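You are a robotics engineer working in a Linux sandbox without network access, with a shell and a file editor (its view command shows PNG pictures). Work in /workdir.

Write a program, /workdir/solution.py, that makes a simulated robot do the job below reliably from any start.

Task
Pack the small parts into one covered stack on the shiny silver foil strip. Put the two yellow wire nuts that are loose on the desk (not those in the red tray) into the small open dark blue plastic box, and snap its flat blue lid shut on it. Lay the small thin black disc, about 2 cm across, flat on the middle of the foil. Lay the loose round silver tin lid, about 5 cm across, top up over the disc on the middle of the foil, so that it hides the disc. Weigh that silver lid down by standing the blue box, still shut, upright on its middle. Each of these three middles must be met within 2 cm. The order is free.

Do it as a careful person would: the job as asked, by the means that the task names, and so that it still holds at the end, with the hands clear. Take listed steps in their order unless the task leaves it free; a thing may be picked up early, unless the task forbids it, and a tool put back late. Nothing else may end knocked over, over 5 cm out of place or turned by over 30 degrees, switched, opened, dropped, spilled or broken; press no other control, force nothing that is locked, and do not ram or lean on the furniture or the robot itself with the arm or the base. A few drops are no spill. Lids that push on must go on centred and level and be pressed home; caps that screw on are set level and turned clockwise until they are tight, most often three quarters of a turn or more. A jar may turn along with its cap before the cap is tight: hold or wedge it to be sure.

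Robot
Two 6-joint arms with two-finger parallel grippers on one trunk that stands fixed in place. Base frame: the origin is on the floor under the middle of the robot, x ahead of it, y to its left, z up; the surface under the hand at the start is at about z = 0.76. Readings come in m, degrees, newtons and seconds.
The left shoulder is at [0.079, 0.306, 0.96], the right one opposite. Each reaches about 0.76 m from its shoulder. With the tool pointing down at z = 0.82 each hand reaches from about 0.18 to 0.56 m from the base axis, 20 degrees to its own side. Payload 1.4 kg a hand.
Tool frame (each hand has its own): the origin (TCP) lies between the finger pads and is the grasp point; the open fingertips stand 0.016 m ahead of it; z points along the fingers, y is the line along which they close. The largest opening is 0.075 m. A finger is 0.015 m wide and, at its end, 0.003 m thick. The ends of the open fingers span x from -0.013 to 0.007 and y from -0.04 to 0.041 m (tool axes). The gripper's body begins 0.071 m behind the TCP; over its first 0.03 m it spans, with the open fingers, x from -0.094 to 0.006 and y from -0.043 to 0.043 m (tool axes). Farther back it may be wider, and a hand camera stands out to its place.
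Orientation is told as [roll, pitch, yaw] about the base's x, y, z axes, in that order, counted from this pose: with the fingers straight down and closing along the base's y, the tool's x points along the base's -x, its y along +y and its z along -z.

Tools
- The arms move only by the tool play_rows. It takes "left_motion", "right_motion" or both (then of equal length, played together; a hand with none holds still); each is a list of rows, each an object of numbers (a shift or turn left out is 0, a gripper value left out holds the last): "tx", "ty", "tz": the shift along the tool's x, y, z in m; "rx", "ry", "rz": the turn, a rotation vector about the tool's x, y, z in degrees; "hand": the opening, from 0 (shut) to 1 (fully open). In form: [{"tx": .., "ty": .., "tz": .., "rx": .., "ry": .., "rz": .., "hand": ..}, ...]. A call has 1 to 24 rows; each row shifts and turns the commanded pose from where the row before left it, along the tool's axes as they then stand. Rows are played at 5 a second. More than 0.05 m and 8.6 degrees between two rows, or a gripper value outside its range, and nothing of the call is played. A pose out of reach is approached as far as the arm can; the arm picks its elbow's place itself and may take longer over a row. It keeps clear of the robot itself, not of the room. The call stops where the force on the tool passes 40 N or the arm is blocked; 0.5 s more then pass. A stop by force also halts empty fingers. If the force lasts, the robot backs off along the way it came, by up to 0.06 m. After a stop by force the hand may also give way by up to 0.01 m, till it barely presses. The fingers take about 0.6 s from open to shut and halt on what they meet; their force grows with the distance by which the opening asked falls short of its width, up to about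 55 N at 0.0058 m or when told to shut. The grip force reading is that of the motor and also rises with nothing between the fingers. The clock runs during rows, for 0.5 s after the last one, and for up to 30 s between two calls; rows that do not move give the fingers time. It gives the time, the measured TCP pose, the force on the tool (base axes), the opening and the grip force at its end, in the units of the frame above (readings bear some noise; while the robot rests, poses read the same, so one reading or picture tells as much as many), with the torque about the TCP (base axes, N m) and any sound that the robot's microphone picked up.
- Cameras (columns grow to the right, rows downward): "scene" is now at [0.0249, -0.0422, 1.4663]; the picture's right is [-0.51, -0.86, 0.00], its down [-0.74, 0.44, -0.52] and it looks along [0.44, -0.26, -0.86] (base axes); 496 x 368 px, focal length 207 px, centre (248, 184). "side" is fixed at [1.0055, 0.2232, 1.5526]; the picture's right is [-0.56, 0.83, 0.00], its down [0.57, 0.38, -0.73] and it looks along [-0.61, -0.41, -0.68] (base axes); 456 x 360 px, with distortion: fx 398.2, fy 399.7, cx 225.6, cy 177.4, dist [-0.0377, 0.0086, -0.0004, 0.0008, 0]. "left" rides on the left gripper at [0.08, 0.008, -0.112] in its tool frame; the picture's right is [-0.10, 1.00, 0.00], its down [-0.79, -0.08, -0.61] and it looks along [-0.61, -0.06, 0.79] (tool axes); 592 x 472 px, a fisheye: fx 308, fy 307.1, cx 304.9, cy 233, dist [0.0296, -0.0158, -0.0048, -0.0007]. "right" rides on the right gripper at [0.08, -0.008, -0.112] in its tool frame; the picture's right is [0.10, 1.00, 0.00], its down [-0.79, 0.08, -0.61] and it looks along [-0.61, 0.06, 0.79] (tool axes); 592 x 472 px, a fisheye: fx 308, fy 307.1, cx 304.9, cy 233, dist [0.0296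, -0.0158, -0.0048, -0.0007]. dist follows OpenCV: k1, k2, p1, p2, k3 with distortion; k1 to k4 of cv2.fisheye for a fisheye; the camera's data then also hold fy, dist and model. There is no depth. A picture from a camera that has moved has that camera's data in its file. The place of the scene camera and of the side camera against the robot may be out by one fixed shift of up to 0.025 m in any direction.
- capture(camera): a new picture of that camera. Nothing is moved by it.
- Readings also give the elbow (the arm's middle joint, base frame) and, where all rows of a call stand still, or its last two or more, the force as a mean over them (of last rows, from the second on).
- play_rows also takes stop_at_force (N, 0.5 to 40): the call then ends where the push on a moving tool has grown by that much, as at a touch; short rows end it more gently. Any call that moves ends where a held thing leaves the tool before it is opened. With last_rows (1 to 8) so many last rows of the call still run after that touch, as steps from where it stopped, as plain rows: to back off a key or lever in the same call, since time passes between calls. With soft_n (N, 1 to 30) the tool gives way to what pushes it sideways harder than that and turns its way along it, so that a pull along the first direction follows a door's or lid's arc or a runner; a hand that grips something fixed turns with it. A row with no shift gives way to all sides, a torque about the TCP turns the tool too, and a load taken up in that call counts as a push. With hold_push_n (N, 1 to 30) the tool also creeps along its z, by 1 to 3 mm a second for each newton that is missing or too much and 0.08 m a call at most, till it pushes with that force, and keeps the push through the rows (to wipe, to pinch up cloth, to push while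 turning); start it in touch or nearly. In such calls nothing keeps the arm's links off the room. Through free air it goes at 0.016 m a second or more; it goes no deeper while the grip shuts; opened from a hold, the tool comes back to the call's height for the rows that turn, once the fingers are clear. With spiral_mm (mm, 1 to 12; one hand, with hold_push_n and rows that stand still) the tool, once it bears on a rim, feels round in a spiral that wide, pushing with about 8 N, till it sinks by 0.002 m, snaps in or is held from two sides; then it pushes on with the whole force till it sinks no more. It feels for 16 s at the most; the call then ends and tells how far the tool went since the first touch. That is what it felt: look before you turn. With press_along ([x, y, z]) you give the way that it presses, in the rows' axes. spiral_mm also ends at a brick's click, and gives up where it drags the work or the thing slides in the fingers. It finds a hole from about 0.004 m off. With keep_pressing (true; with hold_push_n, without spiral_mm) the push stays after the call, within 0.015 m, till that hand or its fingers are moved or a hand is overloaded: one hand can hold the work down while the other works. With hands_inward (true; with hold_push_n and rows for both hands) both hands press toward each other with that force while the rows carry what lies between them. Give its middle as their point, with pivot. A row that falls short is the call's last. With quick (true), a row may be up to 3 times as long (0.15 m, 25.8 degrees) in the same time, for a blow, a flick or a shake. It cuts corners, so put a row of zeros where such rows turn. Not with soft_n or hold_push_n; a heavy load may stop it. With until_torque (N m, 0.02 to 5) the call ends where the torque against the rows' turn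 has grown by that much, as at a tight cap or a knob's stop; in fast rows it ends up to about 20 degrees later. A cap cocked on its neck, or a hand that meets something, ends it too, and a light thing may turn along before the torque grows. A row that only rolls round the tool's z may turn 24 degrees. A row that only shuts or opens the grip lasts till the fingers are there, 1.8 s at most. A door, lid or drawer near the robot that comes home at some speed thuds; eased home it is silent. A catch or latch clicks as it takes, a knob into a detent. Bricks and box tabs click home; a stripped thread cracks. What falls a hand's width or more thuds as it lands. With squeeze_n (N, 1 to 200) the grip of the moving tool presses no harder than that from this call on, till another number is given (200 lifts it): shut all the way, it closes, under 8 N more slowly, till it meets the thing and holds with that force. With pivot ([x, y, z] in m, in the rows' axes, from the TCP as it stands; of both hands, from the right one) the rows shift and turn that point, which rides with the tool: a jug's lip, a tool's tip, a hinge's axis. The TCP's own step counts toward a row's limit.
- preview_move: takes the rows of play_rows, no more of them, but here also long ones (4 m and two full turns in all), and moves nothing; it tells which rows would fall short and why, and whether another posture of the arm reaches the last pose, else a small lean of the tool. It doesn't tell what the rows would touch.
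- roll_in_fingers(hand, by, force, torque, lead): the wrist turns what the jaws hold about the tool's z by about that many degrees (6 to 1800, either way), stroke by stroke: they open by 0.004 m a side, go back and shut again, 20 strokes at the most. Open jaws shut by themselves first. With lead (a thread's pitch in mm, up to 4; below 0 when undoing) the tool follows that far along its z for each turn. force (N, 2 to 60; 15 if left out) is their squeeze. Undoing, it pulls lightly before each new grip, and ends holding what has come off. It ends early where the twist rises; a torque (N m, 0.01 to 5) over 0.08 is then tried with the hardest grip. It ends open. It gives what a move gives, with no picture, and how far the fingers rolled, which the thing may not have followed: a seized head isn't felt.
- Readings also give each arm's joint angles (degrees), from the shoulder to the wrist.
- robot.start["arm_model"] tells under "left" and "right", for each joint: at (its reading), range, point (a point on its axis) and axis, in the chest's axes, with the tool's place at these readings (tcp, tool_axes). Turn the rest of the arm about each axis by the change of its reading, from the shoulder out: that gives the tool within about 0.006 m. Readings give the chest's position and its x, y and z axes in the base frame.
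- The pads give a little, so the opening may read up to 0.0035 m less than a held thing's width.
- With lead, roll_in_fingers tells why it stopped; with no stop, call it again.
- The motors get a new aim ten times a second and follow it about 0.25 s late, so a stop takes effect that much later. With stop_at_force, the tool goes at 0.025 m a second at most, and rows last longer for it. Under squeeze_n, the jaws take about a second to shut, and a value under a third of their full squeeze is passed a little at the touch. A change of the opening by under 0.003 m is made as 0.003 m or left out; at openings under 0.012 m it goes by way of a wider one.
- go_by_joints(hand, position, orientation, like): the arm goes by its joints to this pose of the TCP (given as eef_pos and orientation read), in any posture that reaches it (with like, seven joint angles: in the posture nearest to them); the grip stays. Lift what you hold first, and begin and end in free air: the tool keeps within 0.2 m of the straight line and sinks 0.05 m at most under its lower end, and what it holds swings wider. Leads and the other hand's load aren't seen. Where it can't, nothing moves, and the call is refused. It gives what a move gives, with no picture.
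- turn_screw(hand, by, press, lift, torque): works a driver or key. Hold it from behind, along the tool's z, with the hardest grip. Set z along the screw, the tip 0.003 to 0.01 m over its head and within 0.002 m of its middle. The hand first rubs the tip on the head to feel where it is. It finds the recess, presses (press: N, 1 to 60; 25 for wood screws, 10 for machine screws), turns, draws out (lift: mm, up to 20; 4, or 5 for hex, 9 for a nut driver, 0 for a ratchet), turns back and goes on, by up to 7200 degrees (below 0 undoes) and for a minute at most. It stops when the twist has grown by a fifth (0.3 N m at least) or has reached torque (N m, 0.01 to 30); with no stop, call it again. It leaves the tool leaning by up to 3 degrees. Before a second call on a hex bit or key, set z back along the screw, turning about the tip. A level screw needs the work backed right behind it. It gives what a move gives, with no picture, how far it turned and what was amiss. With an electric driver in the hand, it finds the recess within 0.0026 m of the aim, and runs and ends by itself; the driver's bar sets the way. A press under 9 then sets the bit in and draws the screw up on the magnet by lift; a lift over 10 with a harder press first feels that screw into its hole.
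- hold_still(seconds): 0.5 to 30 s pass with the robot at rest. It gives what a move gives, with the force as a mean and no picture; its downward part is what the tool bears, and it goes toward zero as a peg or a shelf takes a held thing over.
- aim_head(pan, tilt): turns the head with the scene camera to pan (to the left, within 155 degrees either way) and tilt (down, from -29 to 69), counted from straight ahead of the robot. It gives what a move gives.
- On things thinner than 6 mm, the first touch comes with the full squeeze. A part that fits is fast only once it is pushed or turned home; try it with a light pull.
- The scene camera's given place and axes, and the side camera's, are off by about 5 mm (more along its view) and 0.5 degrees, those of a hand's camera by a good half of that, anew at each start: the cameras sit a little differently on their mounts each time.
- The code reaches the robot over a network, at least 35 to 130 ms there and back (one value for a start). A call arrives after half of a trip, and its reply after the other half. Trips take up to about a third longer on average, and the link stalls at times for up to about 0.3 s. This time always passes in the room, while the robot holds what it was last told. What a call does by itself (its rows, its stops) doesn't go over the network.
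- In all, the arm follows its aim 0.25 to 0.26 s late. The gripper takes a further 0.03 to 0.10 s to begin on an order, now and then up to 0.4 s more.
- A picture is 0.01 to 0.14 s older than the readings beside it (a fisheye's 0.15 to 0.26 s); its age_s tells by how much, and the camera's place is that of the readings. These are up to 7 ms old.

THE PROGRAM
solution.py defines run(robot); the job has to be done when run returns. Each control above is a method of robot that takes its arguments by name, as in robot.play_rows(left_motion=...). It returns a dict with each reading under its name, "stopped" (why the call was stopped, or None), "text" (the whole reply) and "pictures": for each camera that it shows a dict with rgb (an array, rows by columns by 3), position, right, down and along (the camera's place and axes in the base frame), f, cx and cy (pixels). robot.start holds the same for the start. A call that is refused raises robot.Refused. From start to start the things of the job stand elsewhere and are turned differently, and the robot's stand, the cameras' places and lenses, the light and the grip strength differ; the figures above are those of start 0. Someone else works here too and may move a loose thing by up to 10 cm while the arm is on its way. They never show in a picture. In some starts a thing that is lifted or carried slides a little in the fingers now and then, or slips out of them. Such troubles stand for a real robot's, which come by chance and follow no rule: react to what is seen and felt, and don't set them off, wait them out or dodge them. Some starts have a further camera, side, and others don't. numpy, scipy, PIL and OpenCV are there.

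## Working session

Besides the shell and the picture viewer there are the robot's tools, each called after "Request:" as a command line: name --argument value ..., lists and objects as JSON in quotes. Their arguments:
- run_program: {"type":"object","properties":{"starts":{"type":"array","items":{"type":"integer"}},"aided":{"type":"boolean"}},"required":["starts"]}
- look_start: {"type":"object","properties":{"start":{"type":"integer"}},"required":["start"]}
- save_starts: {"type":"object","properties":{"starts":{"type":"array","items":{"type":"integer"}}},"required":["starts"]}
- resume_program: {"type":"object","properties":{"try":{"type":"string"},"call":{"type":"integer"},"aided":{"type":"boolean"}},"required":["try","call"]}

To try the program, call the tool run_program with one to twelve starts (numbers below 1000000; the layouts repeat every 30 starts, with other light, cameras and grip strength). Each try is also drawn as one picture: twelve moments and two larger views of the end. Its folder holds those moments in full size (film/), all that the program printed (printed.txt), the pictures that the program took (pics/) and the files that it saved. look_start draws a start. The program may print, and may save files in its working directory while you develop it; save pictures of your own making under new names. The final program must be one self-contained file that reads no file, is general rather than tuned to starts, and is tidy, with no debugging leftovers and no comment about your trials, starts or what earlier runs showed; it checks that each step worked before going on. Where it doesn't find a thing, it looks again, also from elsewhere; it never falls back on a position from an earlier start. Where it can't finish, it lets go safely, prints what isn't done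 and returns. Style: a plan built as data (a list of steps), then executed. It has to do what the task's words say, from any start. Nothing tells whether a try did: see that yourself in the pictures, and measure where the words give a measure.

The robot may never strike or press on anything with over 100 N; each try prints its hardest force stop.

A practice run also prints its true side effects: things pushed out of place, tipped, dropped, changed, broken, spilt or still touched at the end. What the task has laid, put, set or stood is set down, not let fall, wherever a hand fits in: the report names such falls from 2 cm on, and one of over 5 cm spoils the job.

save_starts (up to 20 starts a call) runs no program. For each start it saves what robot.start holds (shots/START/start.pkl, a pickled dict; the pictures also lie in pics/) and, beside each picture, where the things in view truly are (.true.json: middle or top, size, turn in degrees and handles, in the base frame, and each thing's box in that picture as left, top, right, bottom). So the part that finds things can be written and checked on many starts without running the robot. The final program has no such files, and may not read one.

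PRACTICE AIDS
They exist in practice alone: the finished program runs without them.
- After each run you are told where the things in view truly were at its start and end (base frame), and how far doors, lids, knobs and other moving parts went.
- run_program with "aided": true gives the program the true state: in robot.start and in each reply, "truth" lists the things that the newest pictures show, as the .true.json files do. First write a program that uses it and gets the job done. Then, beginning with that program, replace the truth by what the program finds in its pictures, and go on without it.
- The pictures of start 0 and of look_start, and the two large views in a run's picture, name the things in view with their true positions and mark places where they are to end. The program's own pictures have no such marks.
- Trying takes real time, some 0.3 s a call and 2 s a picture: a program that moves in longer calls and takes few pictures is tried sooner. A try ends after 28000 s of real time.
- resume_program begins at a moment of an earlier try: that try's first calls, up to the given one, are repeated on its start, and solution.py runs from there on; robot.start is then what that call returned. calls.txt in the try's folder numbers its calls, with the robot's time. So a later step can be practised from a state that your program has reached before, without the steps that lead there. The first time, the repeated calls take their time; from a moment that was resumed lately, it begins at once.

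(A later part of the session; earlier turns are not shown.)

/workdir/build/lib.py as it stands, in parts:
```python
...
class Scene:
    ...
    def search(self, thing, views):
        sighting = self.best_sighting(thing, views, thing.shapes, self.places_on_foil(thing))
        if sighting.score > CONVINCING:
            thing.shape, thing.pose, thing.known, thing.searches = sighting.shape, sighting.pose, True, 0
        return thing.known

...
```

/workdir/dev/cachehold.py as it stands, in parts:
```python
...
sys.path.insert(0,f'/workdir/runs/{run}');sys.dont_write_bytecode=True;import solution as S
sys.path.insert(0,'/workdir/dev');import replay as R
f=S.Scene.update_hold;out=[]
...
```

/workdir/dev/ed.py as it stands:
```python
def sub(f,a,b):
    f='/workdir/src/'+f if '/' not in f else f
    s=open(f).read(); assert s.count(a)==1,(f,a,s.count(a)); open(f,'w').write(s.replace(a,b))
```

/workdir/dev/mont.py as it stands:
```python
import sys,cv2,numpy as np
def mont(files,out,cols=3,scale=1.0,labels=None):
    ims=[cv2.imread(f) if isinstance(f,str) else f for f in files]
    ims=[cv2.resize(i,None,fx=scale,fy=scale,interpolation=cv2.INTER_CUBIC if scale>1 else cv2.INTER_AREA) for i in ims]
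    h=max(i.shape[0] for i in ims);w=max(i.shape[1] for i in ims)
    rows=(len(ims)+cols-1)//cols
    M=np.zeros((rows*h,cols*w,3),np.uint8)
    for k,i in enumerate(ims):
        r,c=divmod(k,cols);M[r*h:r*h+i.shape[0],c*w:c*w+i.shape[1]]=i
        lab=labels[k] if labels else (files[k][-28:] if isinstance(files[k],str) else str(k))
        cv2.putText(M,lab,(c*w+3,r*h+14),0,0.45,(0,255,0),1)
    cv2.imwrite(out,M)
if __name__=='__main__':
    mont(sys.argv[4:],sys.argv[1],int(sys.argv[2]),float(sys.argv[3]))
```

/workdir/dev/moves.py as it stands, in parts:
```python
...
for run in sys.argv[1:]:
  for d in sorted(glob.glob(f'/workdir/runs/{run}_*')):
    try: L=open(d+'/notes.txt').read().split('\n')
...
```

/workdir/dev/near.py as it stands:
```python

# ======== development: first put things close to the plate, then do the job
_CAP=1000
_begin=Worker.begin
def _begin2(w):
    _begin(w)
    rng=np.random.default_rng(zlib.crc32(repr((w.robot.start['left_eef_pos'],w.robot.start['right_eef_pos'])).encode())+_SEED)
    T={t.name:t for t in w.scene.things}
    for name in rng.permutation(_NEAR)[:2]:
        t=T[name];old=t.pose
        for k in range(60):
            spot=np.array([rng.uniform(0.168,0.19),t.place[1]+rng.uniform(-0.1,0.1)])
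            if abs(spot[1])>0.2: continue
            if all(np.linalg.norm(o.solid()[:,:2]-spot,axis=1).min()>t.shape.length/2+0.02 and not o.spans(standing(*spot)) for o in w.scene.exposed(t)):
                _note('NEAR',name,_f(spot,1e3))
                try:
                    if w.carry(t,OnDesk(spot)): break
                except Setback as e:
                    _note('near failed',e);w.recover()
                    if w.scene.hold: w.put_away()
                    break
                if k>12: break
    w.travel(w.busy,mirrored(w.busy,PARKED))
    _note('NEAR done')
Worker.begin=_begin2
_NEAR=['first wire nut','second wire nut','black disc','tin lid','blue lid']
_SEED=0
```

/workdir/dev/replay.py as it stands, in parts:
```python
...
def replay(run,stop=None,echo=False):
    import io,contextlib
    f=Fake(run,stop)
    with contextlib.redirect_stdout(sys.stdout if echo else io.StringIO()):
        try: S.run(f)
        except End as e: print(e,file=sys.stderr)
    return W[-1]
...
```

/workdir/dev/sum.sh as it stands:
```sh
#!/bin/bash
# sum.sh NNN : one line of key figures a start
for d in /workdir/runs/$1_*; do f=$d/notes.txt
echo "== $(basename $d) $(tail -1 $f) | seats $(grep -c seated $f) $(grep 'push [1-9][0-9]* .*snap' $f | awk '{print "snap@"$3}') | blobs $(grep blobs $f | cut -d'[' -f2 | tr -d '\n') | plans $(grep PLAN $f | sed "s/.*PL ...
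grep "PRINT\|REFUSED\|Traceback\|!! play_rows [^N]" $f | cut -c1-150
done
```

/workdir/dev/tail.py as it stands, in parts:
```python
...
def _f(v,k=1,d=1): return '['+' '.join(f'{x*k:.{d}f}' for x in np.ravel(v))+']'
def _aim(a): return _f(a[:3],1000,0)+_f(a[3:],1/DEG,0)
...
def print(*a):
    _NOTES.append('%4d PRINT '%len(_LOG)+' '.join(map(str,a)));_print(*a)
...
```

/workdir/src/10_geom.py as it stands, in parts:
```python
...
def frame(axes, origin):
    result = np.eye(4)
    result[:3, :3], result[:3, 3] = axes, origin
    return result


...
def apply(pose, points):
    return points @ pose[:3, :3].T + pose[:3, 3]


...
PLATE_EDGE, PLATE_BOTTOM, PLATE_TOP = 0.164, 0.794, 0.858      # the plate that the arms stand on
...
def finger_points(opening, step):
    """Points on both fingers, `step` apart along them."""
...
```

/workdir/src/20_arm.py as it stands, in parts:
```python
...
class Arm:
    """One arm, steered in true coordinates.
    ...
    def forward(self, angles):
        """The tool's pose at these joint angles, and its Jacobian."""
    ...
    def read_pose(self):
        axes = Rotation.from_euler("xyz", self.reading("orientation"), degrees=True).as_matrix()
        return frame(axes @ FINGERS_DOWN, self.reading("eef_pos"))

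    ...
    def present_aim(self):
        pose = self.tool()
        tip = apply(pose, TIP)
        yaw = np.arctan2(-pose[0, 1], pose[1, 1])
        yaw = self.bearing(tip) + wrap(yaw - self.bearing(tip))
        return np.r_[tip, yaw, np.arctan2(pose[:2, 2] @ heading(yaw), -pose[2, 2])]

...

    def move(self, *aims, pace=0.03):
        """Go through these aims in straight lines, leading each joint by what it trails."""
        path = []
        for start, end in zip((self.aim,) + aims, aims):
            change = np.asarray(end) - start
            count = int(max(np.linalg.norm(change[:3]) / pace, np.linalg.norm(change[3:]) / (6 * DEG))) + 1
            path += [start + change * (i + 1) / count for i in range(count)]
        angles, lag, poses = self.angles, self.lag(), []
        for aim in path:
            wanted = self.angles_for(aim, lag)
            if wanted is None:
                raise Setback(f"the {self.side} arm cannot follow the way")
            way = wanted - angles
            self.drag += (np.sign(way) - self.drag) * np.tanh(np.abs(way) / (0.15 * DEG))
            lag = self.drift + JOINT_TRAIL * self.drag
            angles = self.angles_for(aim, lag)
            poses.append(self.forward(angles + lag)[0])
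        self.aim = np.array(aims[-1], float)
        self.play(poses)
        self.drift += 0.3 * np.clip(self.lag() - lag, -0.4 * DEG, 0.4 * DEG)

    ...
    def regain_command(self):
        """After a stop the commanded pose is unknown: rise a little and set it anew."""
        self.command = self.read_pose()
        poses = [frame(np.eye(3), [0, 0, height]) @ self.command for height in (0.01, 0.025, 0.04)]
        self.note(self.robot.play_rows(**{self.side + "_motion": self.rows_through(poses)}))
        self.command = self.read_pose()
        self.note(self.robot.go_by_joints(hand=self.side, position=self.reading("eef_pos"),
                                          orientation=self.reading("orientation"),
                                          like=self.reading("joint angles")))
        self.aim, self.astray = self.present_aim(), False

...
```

Request:
run_program --starts '[0,3,7,11,16,23]' --aided true

```text
start 0: the program ran to its end; ended at 389 s after 266 calls; force stops 0; side effects: none; picture: runs/029_start0/film.png
truly, at the start (base frame, m): yellow wire nut middle [0.392, 0.072, 0.769], turned -41.0 degrees; blue pill box middle [0.376, -0.158, 0.781], turned -135.0 degrees; yellow wire nut middle [0.291, -0.127, 0.769], turned -74.0 degrees; lens cap middle [0.326, -0.078, 0.763], turned -115.0 degrees; antistatic bag middle [0.208, -0.123, 0.767], its own corners [[0.245, -0.056, 0.761], [0.144, -0.163, 0.76], [0.171, -0.188, 0.771], [0.271, -0.083, 0.774]], 100% lying open; wide screw tin lid middle [0.29, -0.021, 0.765], turned -135.0 degrees; blue pill box lid middle [0.24, -0.212, 0.763], turned -135.0 degrees; extension cord middle [0.314, -0.408, 0.766]; screw bag middle [0.413, -0.287, 0.765], its own corners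 [[0.37, -0.264, 0.765], [0.389, -0.33, 0.764], [0.453, -0.31, 0.765], [0.434, -0.246, 0.766]], 100% lying open; mounting screw middle [0.41, -0.3, 0.762], turned -27.0 degrees; mounting screw middle [0.413, -0.29, 0.763], turned -32.0 degrees; mounting screw middle [0.417, -0.28, 0.763], turned -39.0 degrees; long screwdriver middle [0.427, -0.385, 0.771], turned 22.0 degrees; clamp strap middle [0.467, -0.313, 0.785], slid to 0.0001 (shut 0.002, open 0.0); white dimmer knob middle [0.508, -0.259, 0.814], turned to -0.0 degrees (shut 0.0, open 300.0); wire stripper middle [0.421, -0.422, 0.765], turned 23.0 degrees
truly, at the end (base frame, m): yellow wire nut middle [0.214, -0.116, 0.779], turned -68.0 degrees; blue pill box middle [0.211, -0.125, 0.791], turned -150.0 degrees; yellow wire nut middle [0.198, -0.132, 0.783], turned -85.0 degrees; lens cap middle [0.207, -0.132, 0.764], turned 171.0 degrees; antistatic bag middle [0.21, -0.131, 0.763], its own corners [[0.244, -0.062, 0.765], [0.145, -0.17, 0.765], [0.174, -0.197, 0.766], [0.273, -0.089, 0.766]], 100% lying open; wide screw tin lid middle [0.212, -0.126, 0.765], turned -164.0 degrees; extension cord middle [0.314, -0.408, 0.766]; long screwdriver middle [0.427, -0.385, 0.771], turned 22.0 degrees; extension cord middle [0.189, -0.476, 0.764]; wire stripper middle [0.421, -0.422, 0.765], turned 23.0 degrees; wire stripper handle middle [0.408, -0.449, 0.765], turned to 0.0 degrees (shut 0.0, open 18.0); spinner wheel middle [0.408, -0.501, 0.767], turned to -0.0 degrees (shut 0.0, open 360.0); fidget spinner middle [0.408, -0.501, 0.767], turned -31.0 degrees; mounting screw middle [0.41, -0.3, 0.762], turned -27.0 degrees; screw bag middle [0.413, -0.287, 0.765], its own corners [[0.37, -0.264, 0.765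], [0.389, -0.33, 0.764], [0.453, -0.31, 0.765], [0.434, -0.246, 0.766]], 100% lying open; mounting screw middle [0.413, -0.29, 0.763], turned -32.0 degrees
truly, parts that move: clamp strap slides from 2 (shut) to 0 (open) mm: 0.1 at the start, 0.1 to 0.1 on the way, 0.1 at the end; white dimmer knob turns from 0 (shut) to 300 (open) degrees: -0 at the start, -0 to -0 on the way, -0 at the end; wire stripper handle turns from 0 (shut) to 18 (open) degrees: 0 at the start, 0 to 0 on the way, 0 at the end; spinner wheel turns from 0 (shut) to 360 (open) degrees: -0 at the start, -0 to -0 on the way, -0 at the end; second plate screw turns from 1080 (shut) to 0 (open) degrees: 1080 at the start, 1080 to 1080 on the way, 1080 at the end; first plate screw turns from 1080 (shut) to 0 (open) degrees: 1080 at the start, 1080 to 1080 on the way, 1080 at the end; near clamp screw turns from 720 (shut) to 0 (open) degrees: 0 at the start, 0 to 0 on the way, 0 at the end; far clamp screw turns from 720 (shut) to 0 (open) degrees: 0 at the start, 0 to 0 on the way, 0 at the end

start 3: the program ran to its end; ended at 436 s after 282 calls; force stops 0; side effects: none; picture: runs/029_start3/film.png
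truly, at the start (base frame, m): yellow wire nut middle [0.31, 0.19, 0.769], turned 159.0 degrees; blue pill box middle [0.357, -0.072, 0.781], turned -90.0 degrees; yellow wire nut middle [0.354, 0.078, 0.769], turned -69.0 degrees; lens cap middle [0.297, 0.119, 0.763], turned 17.0 degrees; antistatic bag middle [0.234, -0.14, 0.767], its own corners [[0.213, -0.066, 0.761], [0.217, -0.214, 0.76], [0.254, -0.212, 0.771], [0.25, -0.067, 0.774]], 100% lying open; wide screw tin lid middle [0.22, -0.01, 0.765], turned -90.0 degrees; blue pill box lid middle [0.32, -0.18, 0.763], turned -90.0 degrees; screw bag middle [0.495, -0.111, 0.765], its own corners [[0.448, -0.125, 0.765], [0.509, -0.158, 0.764], [0.54, -0.099, 0.765], [0.481, -0.067, 0.766]], 100% lying open; white dimmer knob middle [0.542, -0.024, 0.814], turned to -0.0 degrees (shut 0.0, open 300.0); white dimmer middle [0.542, -0.024, 0.793], turned -82.0 degrees; extension cord middle [0.51, -0.266, 0.766]; white metal box middle [0.543, -0.032, 0.78], turned -82.0 degrees; long screwdriver middle [0.574, -0.17, 0.771], turned 67.0 degrees; loyalty card middle [0.474, 0.064, 0.76], turned -101.0 degrees; black patch cable middle [0.433, 0.291, 0.763]; wire stripper middle [0.596, -0.201, 0.765], turned 68.0 degrees
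truly, at the end (base frame, m): yellow wire nut middle [0.248, -0.127, 0.783], turned 59.0 degrees; blue pill box middle [0.239, -0.137, 0.791], turned -136.0 degrees; yellow wire nut middle [0.236, -0.146, 0.779], turned -47.0 degrees; lens cap middle [0.237, -0.137, 0.764], turned -59.0 degrees; antistatic bag middle [0.237, -0.139, 0.762], its own corners [[0.215, -0.066, 0.765], [0.217, -0.213, 0.765], [0.256, -0.212, 0.767], [0.255, -0.066, 0.765]], 100% lying open; wide screw tin lid middle [0.237, -0.138, 0.765], turned -30.0 degrees; narrow screw tin lid middle [0.25, 0.45, 0.793], turned -90.0 degrees; narrow screw tin middle [0.25, 0.45, 0.777], turned -90.0 degrees; wide screw tin middle [0.332, 0.43, 0.779], turned 104.0 degrees; black patch cable middle [0.433, 0.291, 0.763]; extension cord middle [0.47, -0.403, 0.764]; patch cable plug middle [0.441, 0.525, 0.763], turned 165.0 degrees; blue pill box lid middle [0.239, -0.137, 0.815], turned -136.0 degrees; desk display middle [0.516, 0.245, 0.81], turned -34.0 degrees; extension cord middle [0.51, -0.266, 0.766]; extension cord socket middle [0.542, -0.494, 0.772], turned 20.0 degrees
truly, parts that move: white dimmer knob turns from 0 (shut) to 300 (open) degrees: -0 at the start, -0 to -0 on the way, -0 at the end; second plate screw turns from 1080 (shut) to 0 (open) degrees: 1080 at the start, 1080 to 1080 on the way, 1080 at the end; near clamp screw turns from 720 (shut) to 0 (open) degrees: 0 at the start, 0 to 0 on the way, 0 at the end; first plate screw turns from 1080 (shut) to 0 (open) degrees: 1080 at the start, 1080 to 1080 on the way, 1080 at the end; clamp strap slides from 2 (shut) to 0 (open) mm: 0.1 at the start, 0.1 to 0.1 on the way, 0.1 at the end
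Setback: the fingers missed the second wire nut

start 7: the program ran to its end; ended at 340 s after 244 calls; force stops 0; side effects: none; picture: runs/029_start7/film.png
truly, at the start (base frame, m): yellow wire nut middle [0.438, 0.01, 0.769], turned 149.0 degrees; blue pill box middle [0.313, -0.163, 0.781], turned -135.0 degrees; yellow wire nut middle [0.366, -0.088, 0.769], turned 156.0 degrees; lens cap middle [0.484, -0.129, 0.763], turned -153.0 degrees; antistatic bag middle [0.208, -0.194, 0.767], its own corners [[0.245, -0.126, 0.761], [0.144, -0.234, 0.76], [0.171, -0.259, 0.771], [0.271, -0.153, 0.774]], 100% lying open; wide screw tin lid middle [0.29, -0.092, 0.765], turned -135.0 degrees; blue pill box lid middle [0.24, -0.283, 0.763], turned -135.0 degrees; screw bag middle [0.413, -0.358, 0.765], its own corners [[0.37, -0.334, 0.765], [0.39, -0.401, 0.764], [0.453, -0.381, 0.765], [0.434, -0.316, 0.766]], 100% lying open; mounting screw middle [0.417, -0.35, 0.763], turned -39.0 degrees; mounting screw middle [0.413, -0.36, 0.763], turned -32.0 degrees; extension cord middle [0.314, -0.478, 0.766]; white dimmer knob middle [0.508, -0.33, 0.814], turned to -0.0 degrees (shut 0.0, open 300.0); long screwdriver middle [0.428, -0.455, 0.771], turned 22.0 degrees; white dimmer middle [0.508, -0.33, 0.793], turned -127.0 degrees; white metal box middle [0.503, -0.336, 0.78], turned -127.0 degrees; wire stripper middle [0.421, -0.493, 0.765], turned 23.0 degrees
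truly, at the end (base frame, m): yellow wire nut middle [0.195, -0.198, 0.783], turned -120.0 degrees; blue pill box middle [0.211, -0.189, 0.791], turned -153.0 degrees; yellow wire nut middle [0.223, -0.181, 0.783], turned 121.0 degrees; lens cap middle [0.211, -0.188, 0.764], turned 153.0 degrees; antistatic bag middle [0.209, -0.19, 0.762], its own corners [[0.242, -0.122, 0.766], [0.144, -0.23, 0.765], [0.172, -0.256, 0.767], [0.271, -0.148, 0.765]], 100% lying open; wide screw tin lid middle [0.211, -0.188, 0.765], turned 165.0 degrees; extension cord middle [0.314, -0.478, 0.766]; long screwdriver middle [0.428, -0.455, 0.771], turned 22.0 degrees; extension cord middle [0.189, -0.547, 0.764]; screw bag middle [0.413, -0.358, 0.765], its own corners [[0.37, -0.334, 0.765], [0.39, -0.401, 0.764], [0.453, -0.381, 0.765], [0.434, -0.316, 0.766]], 100% lying open; wire stripper middle [0.421, -0.493, 0.765], turned 23.0 degrees; blue pill box lid middle [0.211, -0.188, 0.815], turned -152.0 degrees; wire stripper handle middle [0.408, -0.52, 0.765], turned to 0.0 degrees (shut 0.0, open 18.0); clamp strap middle [0.467, -0.383, 0.785], slid to 0.0001 (shut 0.002, open 0.0); white dimmer knob middle [0.508, -0.33, 0.814], turned to -0.0 degrees (shut 0.0, open 300.0); spinner wheel middle [0.408, -0.572, 0.767], turned to -0.0 degrees (shut 0.0, open 360.0)
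truly, parts that move: white dimmer knob turns from 0 (shut) to 300 (open) degrees: -0 at the start, -0 to -0 on the way, -0 at the end; wire stripper handle turns from 0 (shut) to 18 (open) degrees: 0 at the start, 0 to 0 on the way, 0 at the end; near clamp screw turns from 720 (shut) to 0 (open) degrees: 0 at the start, 0 to 0 on the way, 0 at the end; clamp strap slides from 2 (shut) to 0 (open) mm: 0.1 at the start, 0.1 to 0.1 on the way, 0.1 at the end; second plate screw turns from 1080 (shut) to 0 (open) degrees: 1080 at the start, 1080 to 1080 on the way, 1080 at the end; first plate screw turns from 1080 (shut) to 0 (open) degrees: 1080 at the start, 1080 to 1080 on the way, 1080 at the end; spinner wheel turns from 0 (shut) to 360 (open) degrees: -0 at the start, -0 to -0 on the way, -0 at the end

start 11: the program ran to its end; ended at 156 s after 104 calls; force stops 0; side effects: none; picture: runs/029_start11/film.png
truly, at the start (base frame, m): yellow wire nut middle [0.499, -0.021, 0.769], turned 95.0 degrees; blue pill box middle [0.383, -0.161, 0.781], turned -135.0 degrees; yellow wire nut middle [0.399, 0.007, 0.769], turned 146.0 degrees; lens cap middle [0.359, -0.066, 0.763], turned 24.0 degrees; antistatic bag middle [0.208, -0.123, 0.767], its own corners [[0.245, -0.056, 0.761], [0.144, -0.163, 0.76], [0.171, -0.188, 0.771], [0.271, -0.083, 0.774]], 100% lying open; wide screw tin lid middle [0.29, -0.021, 0.765], turned -135.0 degrees; white dimmer knob middle [0.508, -0.259, 0.814], turned to -0.0 degrees (shut 0.0, open 300.0); screw bag middle [0.413, -0.287, 0.765], its own corners [[0.37, -0.264, 0.765], [0.389, -0.33, 0.764], [0.453, -0.31, 0.765], [0.434, -0.246, 0.766]], 100% lying open; mounting screw middle [0.417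, -0.28, 0.763], turned -39.0 degrees; mounting screw middle [0.413, -0.29, 0.763], turned -32.0 degrees; mounting screw middle [0.41, -0.3, 0.762], turned -27.0 degrees; clamp strap middle [0.467, -0.313, 0.785], slid to 0.0001 (shut 0.002, open 0.0); blue pill box lid middle [0.24, -0.212, 0.763], turned -135.0 degrees; white dimmer middle [0.508, -0.259, 0.793], turned -127.0 degrees; long screwdriver middle [0.427, -0.385, 0.771], turned 22.0 degrees; white metal box middle [0.503, -0.265, 0.78], turned -127.0 degrees
truly, at the end (base frame, m): yellow wire nut middle [0.499, -0.021, 0.769], turned 95.0 degrees; blue pill box middle [0.383, -0.161, 0.781], turned -135.0 degrees; yellow wire nut middle [0.222, -0.021, 0.769], turned 55.0 degrees; lens cap middle [0.359, -0.066, 0.763], turned 24.0 degrees; antistatic bag middle [0.208, -0.123, 0.767], its own corners [[0.245, -0.056, 0.761], [0.144, -0.163, 0.76], [0.171, -0.188, 0.771], [0.271, -0.083, 0.774]], 100% lying open; wide screw tin lid middle [0.29, -0.021, 0.765], turned -135.0 degrees; extension cord middle [0.314, -0.408, 0.766]; long screwdriver middle [0.427, -0.385, 0.771], turned 22.0 degrees; extension cord middle [0.189, -0.476, 0.764]; wire stripper middle [0.421, -0.422, 0.765], turned 23.0 degrees; wire stripper handle middle [0.408, -0.449, 0.765], turned to 0.0 degrees (shut 0.0, open 18.0); spinner wheel middle [0.408, -0.501, 0.767], turned to -0.0 degrees (shut 0.0, open 360.0); fidget spinner middle [0.408, -0.501, 0.767], turned -31.0 degrees; mounting screw middle [0.41, -0.3, 0.762], turned -27.0 degrees; screw bag middle [0.413, -0.287, 0.765], its own corners [[0.37, -0.264, 0.765], [0.389, -0.33, 0.764], [0.453, -0.31, 0.765], [0.434, -0.246, 0.766]], 100% lying open; mounting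 screw middle [0.413, -0.29, 0.763], turned -32.0 degrees
truly, parts that move: white dimmer knob turns from 0 (shut) to 300 (open) degrees: -0 at the start, -0 to -0 on the way, -0 at the end; clamp strap slides from 2 (shut) to 0 (open) mm: 0.1 at the start, 0.1 to 0.1 on the way, 0.1 at the end; wire stripper handle turns from 0 (shut) to 18 (open) degrees: 0 at the start, 0 to 0 on the way, 0 at the end; spinner wheel turns from 0 (shut) to 360 (open) degrees: -0 at the start, -0 to -0 on the way, -0 at the end; second plate screw turns from 1080 (shut) to 0 (open) degrees: 1080 at the start, 1080 to 1080 on the way, 1080 at the end; first plate screw turns from 1080 (shut) to 0 (open) degrees: 1080 at the start, 1080 to 1080 on the way, 1080 at the end; near clamp screw turns from 720 (shut) to 0 (open) degrees: 0 at the start, 0 to 0 on the way, 0 at the end; far clamp screw turns from 720 (shut) to 0 (open) degrees: 0 at the start, 0 to 0 on the way, 0 at the end
Setback: the left arm was stopped: out of reach
Not done: the first wire nut is not in its place
Not done: the second wire nut is not in its place
Not done: the blue lid is not in its place
Not done: the black disc is not in its place
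Not done: the tin lid is not in its place
Not done: the blue box is not in its place

start 16: the program ran to its end; ended at 173 s after 119 calls; force stops 0; side effects: none; picture: runs/029_start16/film.png
truly, at the start (base frame, m): yellow wire nut middle [0.279, 0.209, 0.769], turned 123.0 degrees; blue pill box middle [0.35, -0.076, 0.781], turned -90.0 degrees; yellow wire nut middle [0.306, -0.031, 0.769], turned -7.0 degrees; lens cap middle [0.311, 0.15, 0.763], turned -94.0 degrees; antistatic bag middle [0.234, -0.14, 0.767], its own corners [[0.213, -0.066, 0.761], [0.217, -0.214, 0.76], [0.254, -0.212, 0.771], [0.25, -0.067, 0.774]], 100% lying open; wide screw tin lid middle [0.22, -0.01, 0.765], turned -90.0 degrees; blue pill box lid middle [0.32, -0.18, 0.763], turned -90.0 degrees; loyalty card middle [0.474, 0.064, 0.76], turned -101.0 degrees; screw bag middle [0.495, -0.111, 0.765], its own corners [[0.448, -0.125, 0.765], [0.509, -0.158, 0.764], [0.54, -0.099, 0.765], [0.481, -0.067, 0.766]], 100% lying open; wide screw tin middle [0.258, 0.314, 0.779], turned 130.0 degrees; mounting screw middle [0.493, -0.103, 0.763], turned 6.0 degrees; mounting screw middle [0.497, -0.113, 0.763], turned 13.0 degrees; mounting screw middle [0.502, -0.122, 0.762], turned 18.0 degrees; plastic vial middle [0.513, 0.158, 0.764], turned -86.0 degrees; black patch cable middle [0.433, 0.291, 0.763]; white dimmer knob middle [0.542, -0.024, 0.814], turned to -0.0 degrees (shut 0.0, open 300.0)
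truly, at the end (base frame, m): yellow wire nut middle [0.173, 0.186, 0.769], turned 108.0 degrees; blue pill box middle [0.35, -0.076, 0.781], turned -90.0 degrees; yellow wire nut middle [0.306, -0.031, 0.769], turned -7.0 degrees; lens cap middle [0.171, 0.094, 0.763], turned -64.0 degrees; antistatic bag middle [0.234, -0.14, 0.767], its own corners [[0.213, -0.066, 0.761], [0.217, -0.214, 0.76], [0.254, -0.212, 0.771], [0.25, -0.067, 0.774]], 100% lying open; wide screw tin lid middle [0.22, -0.01, 0.765], turned -90.0 degrees; wide screw tin middle [0.258, 0.314, 0.779], turned 130.0 degrees; narrow screw tin lid middle [0.25, 0.45, 0.793], turned -90.0 degrees; narrow screw tin middle [0.25, 0.45, 0.777], turned -90.0 degrees; black patch cable middle [0.433, 0.291, 0.763]; extension cord middle [0.47, -0.403, 0.764]; blue pill box lid middle [0.32, -0.18, 0.763], turned -90.0 degrees; loyalty card middle [0.474, 0.064, 0.76], turned -101.0 degrees; plastic vial middle [0.513, 0.158, 0.764], turned -86.0 degrees; extension cord middle [0.51, -0.266, 0.766]; desk display middle [0.516, 0.245, 0.81], turned -34.0 degrees
truly, parts that move: white dimmer knob turns from 0 (shut) to 300 (open) degrees: -0 at the start, -0 to -0 on the way, -0 at the end; second plate screw turns from 1080 (shut) to 0 (open) degrees: 1080 at the start, 1080 to 1080 on the way, 1080 at the end; near clamp screw turns from 720 (shut) to 0 (open) degrees: 0 at the start, 0 to 0 on the way, 0 at the end; first plate screw turns from 1080 (shut) to 0 (open) degrees: 1080 at the start, 1080 to 1080 on the way, 1080 at the end; clamp strap slides from 2 (shut) to 0 (open) mm: 0.1 at the start, 0.1 to 0.1 on the way, 0.1 at the end
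Setback: the left arm was stopped: out of reach
Setback: the left arm was stopped: out of reach
Setback: the left arm was stopped: out of reach
Setback: the left arm was stopped: out of reach
Setback: the left arm was stopped: out of reach
Not done: the first wire nut is not in its place
Not done: the second wire nut is not in its place
Not done: the blue lid is not in its place
Not done: the black disc is not in its place
Not done: the tin lid is not in its place
Not done: the blue box is not in its place

start 23: the program ran to its end; ended at 462 s after 310 calls; force stops 0; side effects: none; picture: runs/029_start23/film.png
truly, at the start (base frame, m): yellow wire nut middle [0.285, 0.035, 0.769], turned 48.0 degrees; blue pill box middle [0.375, -0.059, 0.781], turned -90.0 degrees; yellow wire nut middle [0.315, 0.157, 0.769], turned -48.0 degrees; lens cap middle [0.288, 0.121, 0.763], turned -179.0 degrees; antistatic bag middle [0.234, -0.14, 0.767], its own corners [[0.213, -0.066, 0.761], [0.217, -0.214, 0.76], [0.254, -0.212, 0.771], [0.25, -0.067, 0.774]], 100% lying open; wide screw tin lid middle [0.22, -0.01, 0.765], turned -90.0 degrees; blue pill box lid middle [0.32, -0.18, 0.763], turned -90.0 degrees; wide screw tin middle [0.351, 0.332, 0.779], turned 175.0 degrees; black patch cable middle [0.433, 0.291, 0.763]; screw bag middle [0.495, -0.111, 0.765], its own corners [[0.448, -0.125, 0.765], [0.509, -0.158, 0.764], [0.54, -0.099, 0.765], [0.481, -0.067, 0.766]], 100% lying open; mounting screw middle [0.493, -0.103, 0.763], turned 6.0 degrees; mounting screw middle [0.497, -0.113, 0.763], turned 13.0 degrees; mounting screw middle [0.502, -0.122, 0.762], turned 18.0 degrees; desk display middle [0.516, 0.245, 0.81], turned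 -34.0 degrees; loyalty card middle [0.474, 0.064, 0.76], turned -101.0 degrees; white dimmer knob middle [0.542, -0.024, 0.814], turned to -0.0 degrees (shut 0.0, open 300.0)
truly, at the end (base frame, m): yellow wire nut middle [0.372, -0.073, 0.773], turned 80.0 degrees; blue pill box middle [0.375, -0.059, 0.781], turned -90.0 degrees; yellow wire nut middle [0.376, -0.045, 0.773], turned -106.0 degrees; lens cap middle [0.233, -0.138, 0.764], turned -89.0 degrees; antistatic bag middle [0.237, -0.14, 0.762], its own corners [[0.213, -0.067, 0.765], [0.217, -0.214, 0.765], [0.256, -0.213, 0.767], [0.252, -0.067, 0.766]], 100% lying open; wide screw tin lid middle [0.233, -0.138, 0.765], turned -120.0 degrees; narrow screw tin lid middle [0.25, 0.45, 0.793], turned -90.0 degrees; narrow screw tin middle [0.25, 0.45, 0.777], turned -90.0 degrees; wide screw tin middle [0.351, 0.332, 0.779], turned 175.0 degrees; black patch cable middle [0.433, 0.291, 0.763]; patch cable plug middle [0.441, 0.525, 0.763], turned 165.0 degrees; extension cord middle [0.47, -0.403, 0.764]; desk display middle [0.516, 0.245, 0.81], turned -34.0 degrees; extension cord middle [0.51, -0.266, 0.766]; extension cord socket middle [0.542, -0.494, 0.772], turned 20.0 degrees; blue pill box lid middle [0.175, -0.113, 0.763], turned 179.0 degrees
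truly, parts that move: white dimmer knob turns from 0 (shut) to 300 (open) degrees: -0 at the start, -0 to -0 on the way, -0 at the end; clamp strap slides from 2 (shut) to 0 (open) mm: 0.1 at the start, 0.1 to 0.1 on the way, 0.1 at the end; second plate screw turns from 1080 (shut) to 0 (open) degrees: 1080 at the start, 1080 to 1080 on the way, 1080 at the end; near clamp screw turns from 720 (shut) to 0 (open) degrees: 0 at the start, 0 to 0 on the way, 0 at the end; first plate screw turns from 1080 (shut) to 0 (open) degrees: 1080 at the start, 1080 to 1080 on the way, 1080 at the end; far clamp screw turns from 720 (shut) to 0 (open) degrees: 0 at the start, 0 to 0 on the way, 0 at the end
Setback: the right arm was stopped: out of reach
Setback: the right arm was stopped: out of reach
Setback: the right arm was stopped: out of reach
Setback: it found no way there; nothing moved
Setback: it found no way there; nothing moved
Setback: the right arm was stopped: out of reach
Setback: the right arm was stopped: out of reach
Setback: the right arm was stopped: out of reach
Setback: the right arm was stopped: out of reach
Not done: the blue lid is not in its place
Not done: the blue box is not in its place
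```

```bash
cd /workdir && dev/sum.sh 029; grep -h "NEAR\|near failed" runs/029_*/notes.txt | cut -c1-120
```

```text
== 029_start0  266 real 434 cpu 45 | seats 1 snap@16 | blobs 174]107 173] | plans n OnDesk None n OnDesk:r-24(2.0) n OnDesk:l-36(2.9) n:r-12(1.6) n:r0(0.3) lid:r0(0.1) disc:r0(0.3) tin:r0(0.0) box:r0(0.1) 
== 029_start11  104 real 165 cpu 22 | seats 0  | blobs  | plans n OnDesk:l-12(1.2) 
  93 PRINT Setback: the left arm was stopped: out of reach
 104 PRINT Not done: the first wire nut is not in its place
 104 PRINT Not done: the second wire nut is not in its place
 104 PRINT Not done: the blue lid is not in its place
 104 PRINT Not done: the black disc is not in its place
 104 PRINT Not done: the tin lid is not in its place
 104 PRINT Not done: the blue box is not in its place
== 029_start16  119 real 181 cpu 26 | seats 0  | blobs  | plans disc OnDesk:l-24(1.6) n OnDesk:l-36(2.6) 
 107 PRINT Setback: the left arm was stopped: out of reach
 110 PRINT Setback: the left arm was stopped: out of reach
 113 PRINT Setback: the left arm was stopped: out of reach
 116 PRINT Setback: the left arm was stopped: out of reach
 119 PRINT Setback: the left arm was stopped: out of reach
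 119 PRINT Not done: the first wire nut is not in its place
 119 PRINT Not done: the second wire nut is not in its place
 119 PRINT Not done: the blue lid is not in its place
 119 PRINT Not done: the black disc is not in its place
 119 PRINT Not done: the tin lid is not in its place
 119 PRINT Not done: the blue box is not in its place
== 029_start23  310 real 461 cpu 45 | seats 0  | blobs 96]  0   0 107 119] | plans disc OnDesk:l-12(1.1) lid OnDesk:r0(0.4) n:l0(0.0) n:r0(0.0) lid:r-12(16.2) lid:r0(8.3) lid:r0(11.3) lid:r0(17.3) lid:r0(20.3) lid:r0(23.3) lid:r0(26.3) lid None lid OnDesk None disc:r-12(2.2) tin:r0(1.2) 
 172 PRINT Setback: the right arm was stopped: out of reach
 185 PRINT Setback: the right arm was stopped: out of reach
 198 PRINT Setback: the right arm was stopped: out of reach
 200 REFUSED go_by_joints it found no way there; nothing moved
 200 PRINT Setback: it found no way there; nothing moved
 202 REFUSED go_by_joints it found no way there; nothing moved
 202 PRINT Setback: it found no way there; nothing moved
 214 PRINT Setback: the right arm was stopped: out of reach
 227 PRINT Setback: the right arm was stopped: out of reach
 240 PRINT Setback: the right arm was stopped: out of reach
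 253 PRINT Setback: the right arm was stopped: out of reach
 310 PRINT Not done: the blue lid is not in its place
 310 PRINT Not done: the blue box is not in its place
== 029_start3  282 real 484 cpu 45 | seats 1 snap@16 | blobs 175]165  91] | plans lid OnDesk:r0(0.4) tin OnDesk:r0(1.2) n:r12(0.8) n:l0(0.0) n:l0(0.0) lid:r0(2.6) disc:r0(0.3) tin:r0(1.4) box:r0(0.3) 
 142 PRINT Setback: the fingers missed the second wire nut
== 029_start7  244 real 378 cpu 42 | seats 1 snap@16 | blobs 104]111 120] | plans n OnDesk:r-12(1.0) lid OnDesk None lid OnDesk None n:r0(0.6) n:r0(0.2) lid:r0(0.2) disc:r0(0.3) tin:r0(0.2) box:r0(0.4) 
  70 NEAR second wire nut [181.5 -116.6]
  70 NEAR second wire nut [168.9 -79.4]
  83 near failed the right arm was stopped: out of reach
  90 NEAR first wire nut [170.0 31.6]
 106 near failed the first wire nut cannot be brought to its place
 115 NEAR done
  70 NEAR first wire nut [173.6 -79.8]
  90 near failed the left arm was stopped: out of reach
  70 NEAR black disc [170.0 95.8]
  88 NEAR second wire nut [169.5 187.5]
 104 near failed the left arm was stopped: out of reach
  70 NEAR black disc [176.0 58.2]
  86 NEAR blue lid [178.3 -112.1]
 106 NEAR done
  70 NEAR blue lid [182.9 -126.9]
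  85 NEAR tin lid [181.0 80.8]
 102 NEAR done
  70 NEAR second wire nut [172.5 -153.9]
  83 near failed the right arm was stopped: out of reach
  91 NEAR blue lid [174.3 -180.6]
  91 NEAR blue lid [177.9 -187.8]
  92 NEAR done
```

```bash
cd /workdir && cat > dev/oor.py <<'EOF'
"""Show each move that fell short: where the fingertips were sent, in read coordinates"""
import sys,glob,re,io,contextlib
from replay import *
_play=S.Arm.play
def play(a,poses):
    try: _play(a,poses)
    except S.Setback:
        t=a.reply['text'];m=re.search(r'out of reach[^\n]*',t)
        print(len(S._LOG),a.side,m and m.group(0)[50:170],file=sys.stderr)
        print('    aim',S._aim(a.aim),'open',a.width,'now',S._aim(a.present_aim()),'read tip',S._f(S.apply(a.read_pose(),S.TIP),1e3,0),file=sys.stderr)
        print('    cmd tips',' '.join(S._f(S.apply(p,S.TIP),1e3,0) for p in poses[-7:]),len(poses),file=sys.stderr)
        raise
S.Arm.play=play
for r in sys.argv[1:]:
    print('==',r,file=sys.stderr);replay('/workdir/runs/'+r)
EOF
cd dev; (python3 oor.py 029_start0 029_start11 029_start16 2>&1 | cut -c1-220 > /tmp/a.txt) & python3 oor.py 029_start7 029_start23 2>&1 | cut -c1-220 > /tmp/b.txt; wait; cat /tmp/a.txt /tmp/b.txt
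```

```text
== 029_start0
83 right w 5 (row 5: the arm would meet the robot's body; short by 0.005 m and 0.0 degrees)
    aim [167 -79 771][0 -25] open 0.007 now [179 -81 794][0 -25] read tip [177 -82 797]
    cmd tips [170 -81 791] [167 -82 787] [164 -82 783] [161 -82 780] [161 -82 777] [160 -82 775] [160 -82 772] 11
== 029_start11
90 left w 6 (row 6: the arm would meet the robot's body; short by 0.004 m and 0.0 degrees)
    aim [175 -80 769][0 -12] open 0.0079 now [176 -78 782][-0 -12] read tip [173 -80 785]
    cmd tips [177 -81 787] [174 -81 784] [171 -81 780] [168 -81 777] [168 -81 775] [168 -81 772] [168 -81 769] 9
93 left w 1 (row 1: the arm would meet the robot's body; short by 0.004 m and 0.0 degrees)
    aim [191 -78 798][-0 -12] open 0.0079 now [174 -78 782][-0 -12] read tip [173 -79 786]
    cmd tips [172 -81 793] [185 -80 797] [192 -78 800] 3
== 029_start16
100 left w 5 (row 5: the arm would meet the robot's body; short by 0.005 m and 0.0 degrees)
    aim [167 187 771][0 -36] open 0.0077 now [170 188 780][-0 -37] read tip [165 184 779]
    cmd tips [173 183 783] [168 183 782] [164 183 781] [159 183 780] [156 185 775] [155 185 772] [156 185 769] 8
104 left w 1 (row 1: the arm would meet the robot's body; short by 0.007 m and 0.0 degrees)
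    aim [190 188 823][-0 -37] open 0.0187 now [169 187 780][-0 -37] read tip [165 184 779]
    cmd tips [162 185 785] [171 186 794] [176 186 804] [181 187 814] [186 187 824] 5
107 left w 1 (row 1: the arm would meet the robot's body; short by 0.007 m and 1.0 degrees)
    aim [190 188 823][-0 -37] open 0.0187 now [169 187 780][-0 -37] read tip [165 184 779]
    cmd tips [165 186 784] [171 186 794] [176 186 804] [181 186 814] [186 187 824] 5
110 left w 1 (row 1: the arm would meet the robot's body; short by 0.006 m and 1.0 degrees)
    aim [190 188 823][-0 -37] open 0.0187 now [169 187 780][-0 -37] read tip [165 184 779]
    cmd tips [165 186 784] [171 186 794] [176 186 804] [181 187 814] [186 187 824] 5
113 left w 1 (row 1: the arm would meet the robot's body; short by 0.005 m and 1.0 degrees)
    aim [190 188 823][-0 -37] open 0.0187 now [169 187 780][-0 -37] read tip [165 184 779]
    cmd tips [165 186 784] [171 186 794] [176 186 804] [181 186 814] [186 187 824] 5
116 left w 1 (row 1: the arm would meet the robot's body; short by 0.006 m and 1.0 degrees)
    aim [190 188 823][-0 -37] open 0.0187 now [169 187 780][-0 -37] read tip [165 184 779]
    cmd tips [165 185 784] [171 186 794] [176 186 804] [181 186 814] [186 187 824] 5
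119 left w 1 (row 1: the arm would meet the robot's body; short by 0.006 m and 1.0 degrees)
    aim [190 188 823][-0 -37] open 0.0187 now [169 187 780][-0 -37] read tip [165 184 779]
    cmd tips [165 186 784] [171 186 794] [176 186 804] [181 186 814] [186 187 824] 5
== 029_start7
83 right w 6 (row 6: the arm would meet the robot's body; short by 0.004 m and 0.0 degrees)
    aim [173 -154 770][0 -12] open 0.0074 now [176 -155 782][-0 -12] read tip [174 -163 784]
    cmd tips [177 -162 789] [174 -162 785] [171 -162 782] [168 -162 779] [168 -162 776] [168 -162 774] [168 -162 771] 9
== 029_start23
172 right w 4 (row 4: the arm would meet the robot's body; short by 0.009 m and 0.0 degrees)
    aim [178 -113 761][-0 -12] open 0.0518 now [181 -115 788][-0 -12] read tip [177 -119 791]
    cmd tips [181 -118 807] [178 -118 797] [175 -118 786] [172 -118 776] [169 -118 766] [169 -118 761] [168 -118 758] 7
185 right w 5 (row 5: the arm would meet the robot's body; short by 0.006 m and 0.0 degrees)
    aim [178 -113 760][-0 0] open 0.0518 now [180 -113 770][-0 -0] read tip [177 -118 772]
    cmd tips [184 -118 806] [181 -118 796] [178 -118 786] [175 -118 775] [171 -119 765] [171 -119 760] [171 -119 757] 7
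198 right w 5 (row 5: the arm would meet the robot's body; short by 0.011 m and 0.0 degrees)
    aim [178 -113 760][-0 0] open 0.0518 now [180 -115 776][-0 -0] read tip [177 -119 779]
    cmd tips [184 -118 808] [181 -118 797] [177 -118 787] [174 -118 777] [171 -119 767] [171 -119 762] [171 -119 759] 7
214 right w 5 (row 5: the arm would meet the robot's body; short by 0.004 m and 0.0 degrees)
    aim [178 -113 760][0 0] open 0.0518 now [180 -115 770][-0 -0] read tip [177 -119 773]
    cmd tips [184 -118 809] [181 -118 798] [178 -119 788] [175 -119 778] [172 -119 767] [171 -119 762] [171 -119 759] 7
227 right w 6 (row 6: the arm would meet the robot's body; short by 0.005 m and 0.0 degrees)
    aim [178 -113 760][-0 0] open 0.0518 now [180 -113 771][-0 -0] read tip [177 -118 774]
    cmd tips [185 -119 810] [181 -119 799] [178 -119 789] [175 -119 778] [172 -119 768] [172 -119 763] [172 -119 760] 7
240 right w 5 (row 5: the arm would meet the robot's body; short by 0.011 m and 0.0 degrees)
    aim [178 -113 760][-0 0] open 0.0518 now [180 -113 780][-0 -0] read tip [177 -118 782]
    cmd tips [184 -118 809] [180 -118 799] [177 -118 788] [174 -118 778] [171 -118 768] [171 -118 763] [171 -118 760] 7
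253 right w 5 (row 5: the arm would meet the robot's body; short by 0.01 m and 0.0 degrees)
    aim [177 -113 760][0 0] open 0.0518 now [180 -116 776][0 -0] read tip [177 -120 778]
    cmd tips [185 -119 810] [181 -119 799] [178 -119 789] [175 -119 778] [172 -119 768] [172 -119 763] [171 -119 760] 7
```

```bash
cd /workdir && cat > /tmp/e.py <<'EOF'
import sys;sys.path.insert(0,'/workdir/dev')
from ed import sub
sub('src/20_arm.py','''    def move(self, *aims, pace=0.03):''','''    def guarded(self, pose, margin=0.002):
        """The pose, moved forward so far that the robot's own guard lets the fingers pass the plate."""
        fingers = apply(pose, finger_points(self.width, 0.004))
        nearest = fingers[fingers[:, 2] > PLATE_BOTTOM - 0.002, 0].min(initial=1)
        return frame(np.eye(3), [max(0, PLATE_EDGE + margin - nearest), 0, 0]) @ pose

    def move(self, *aims, pace=0.03):''')
sub('src/20_arm.py','''            poses.append(self.forward(angles + lag)[0])
''','''            poses.append(self.guarded(self.forward(angles + lag)[0]))
''')
sub('src/20_arm.py','''        poses = [frame(np.eye(3), [0, 0, height]) @ self.command for height in (0.01, 0.025, 0.04)]
''','''        poses = [self.guarded(frame(np.eye(3), [0, 0, height]) @ self.command, 0.005 + height / 3)
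                 for height in (0.01, 0.025, 0.04)]
''')
EOF
python3 /tmp/e.py; ./mk.sh dev/tail.py dev/near.py
```

```text
1898 solution.py
```

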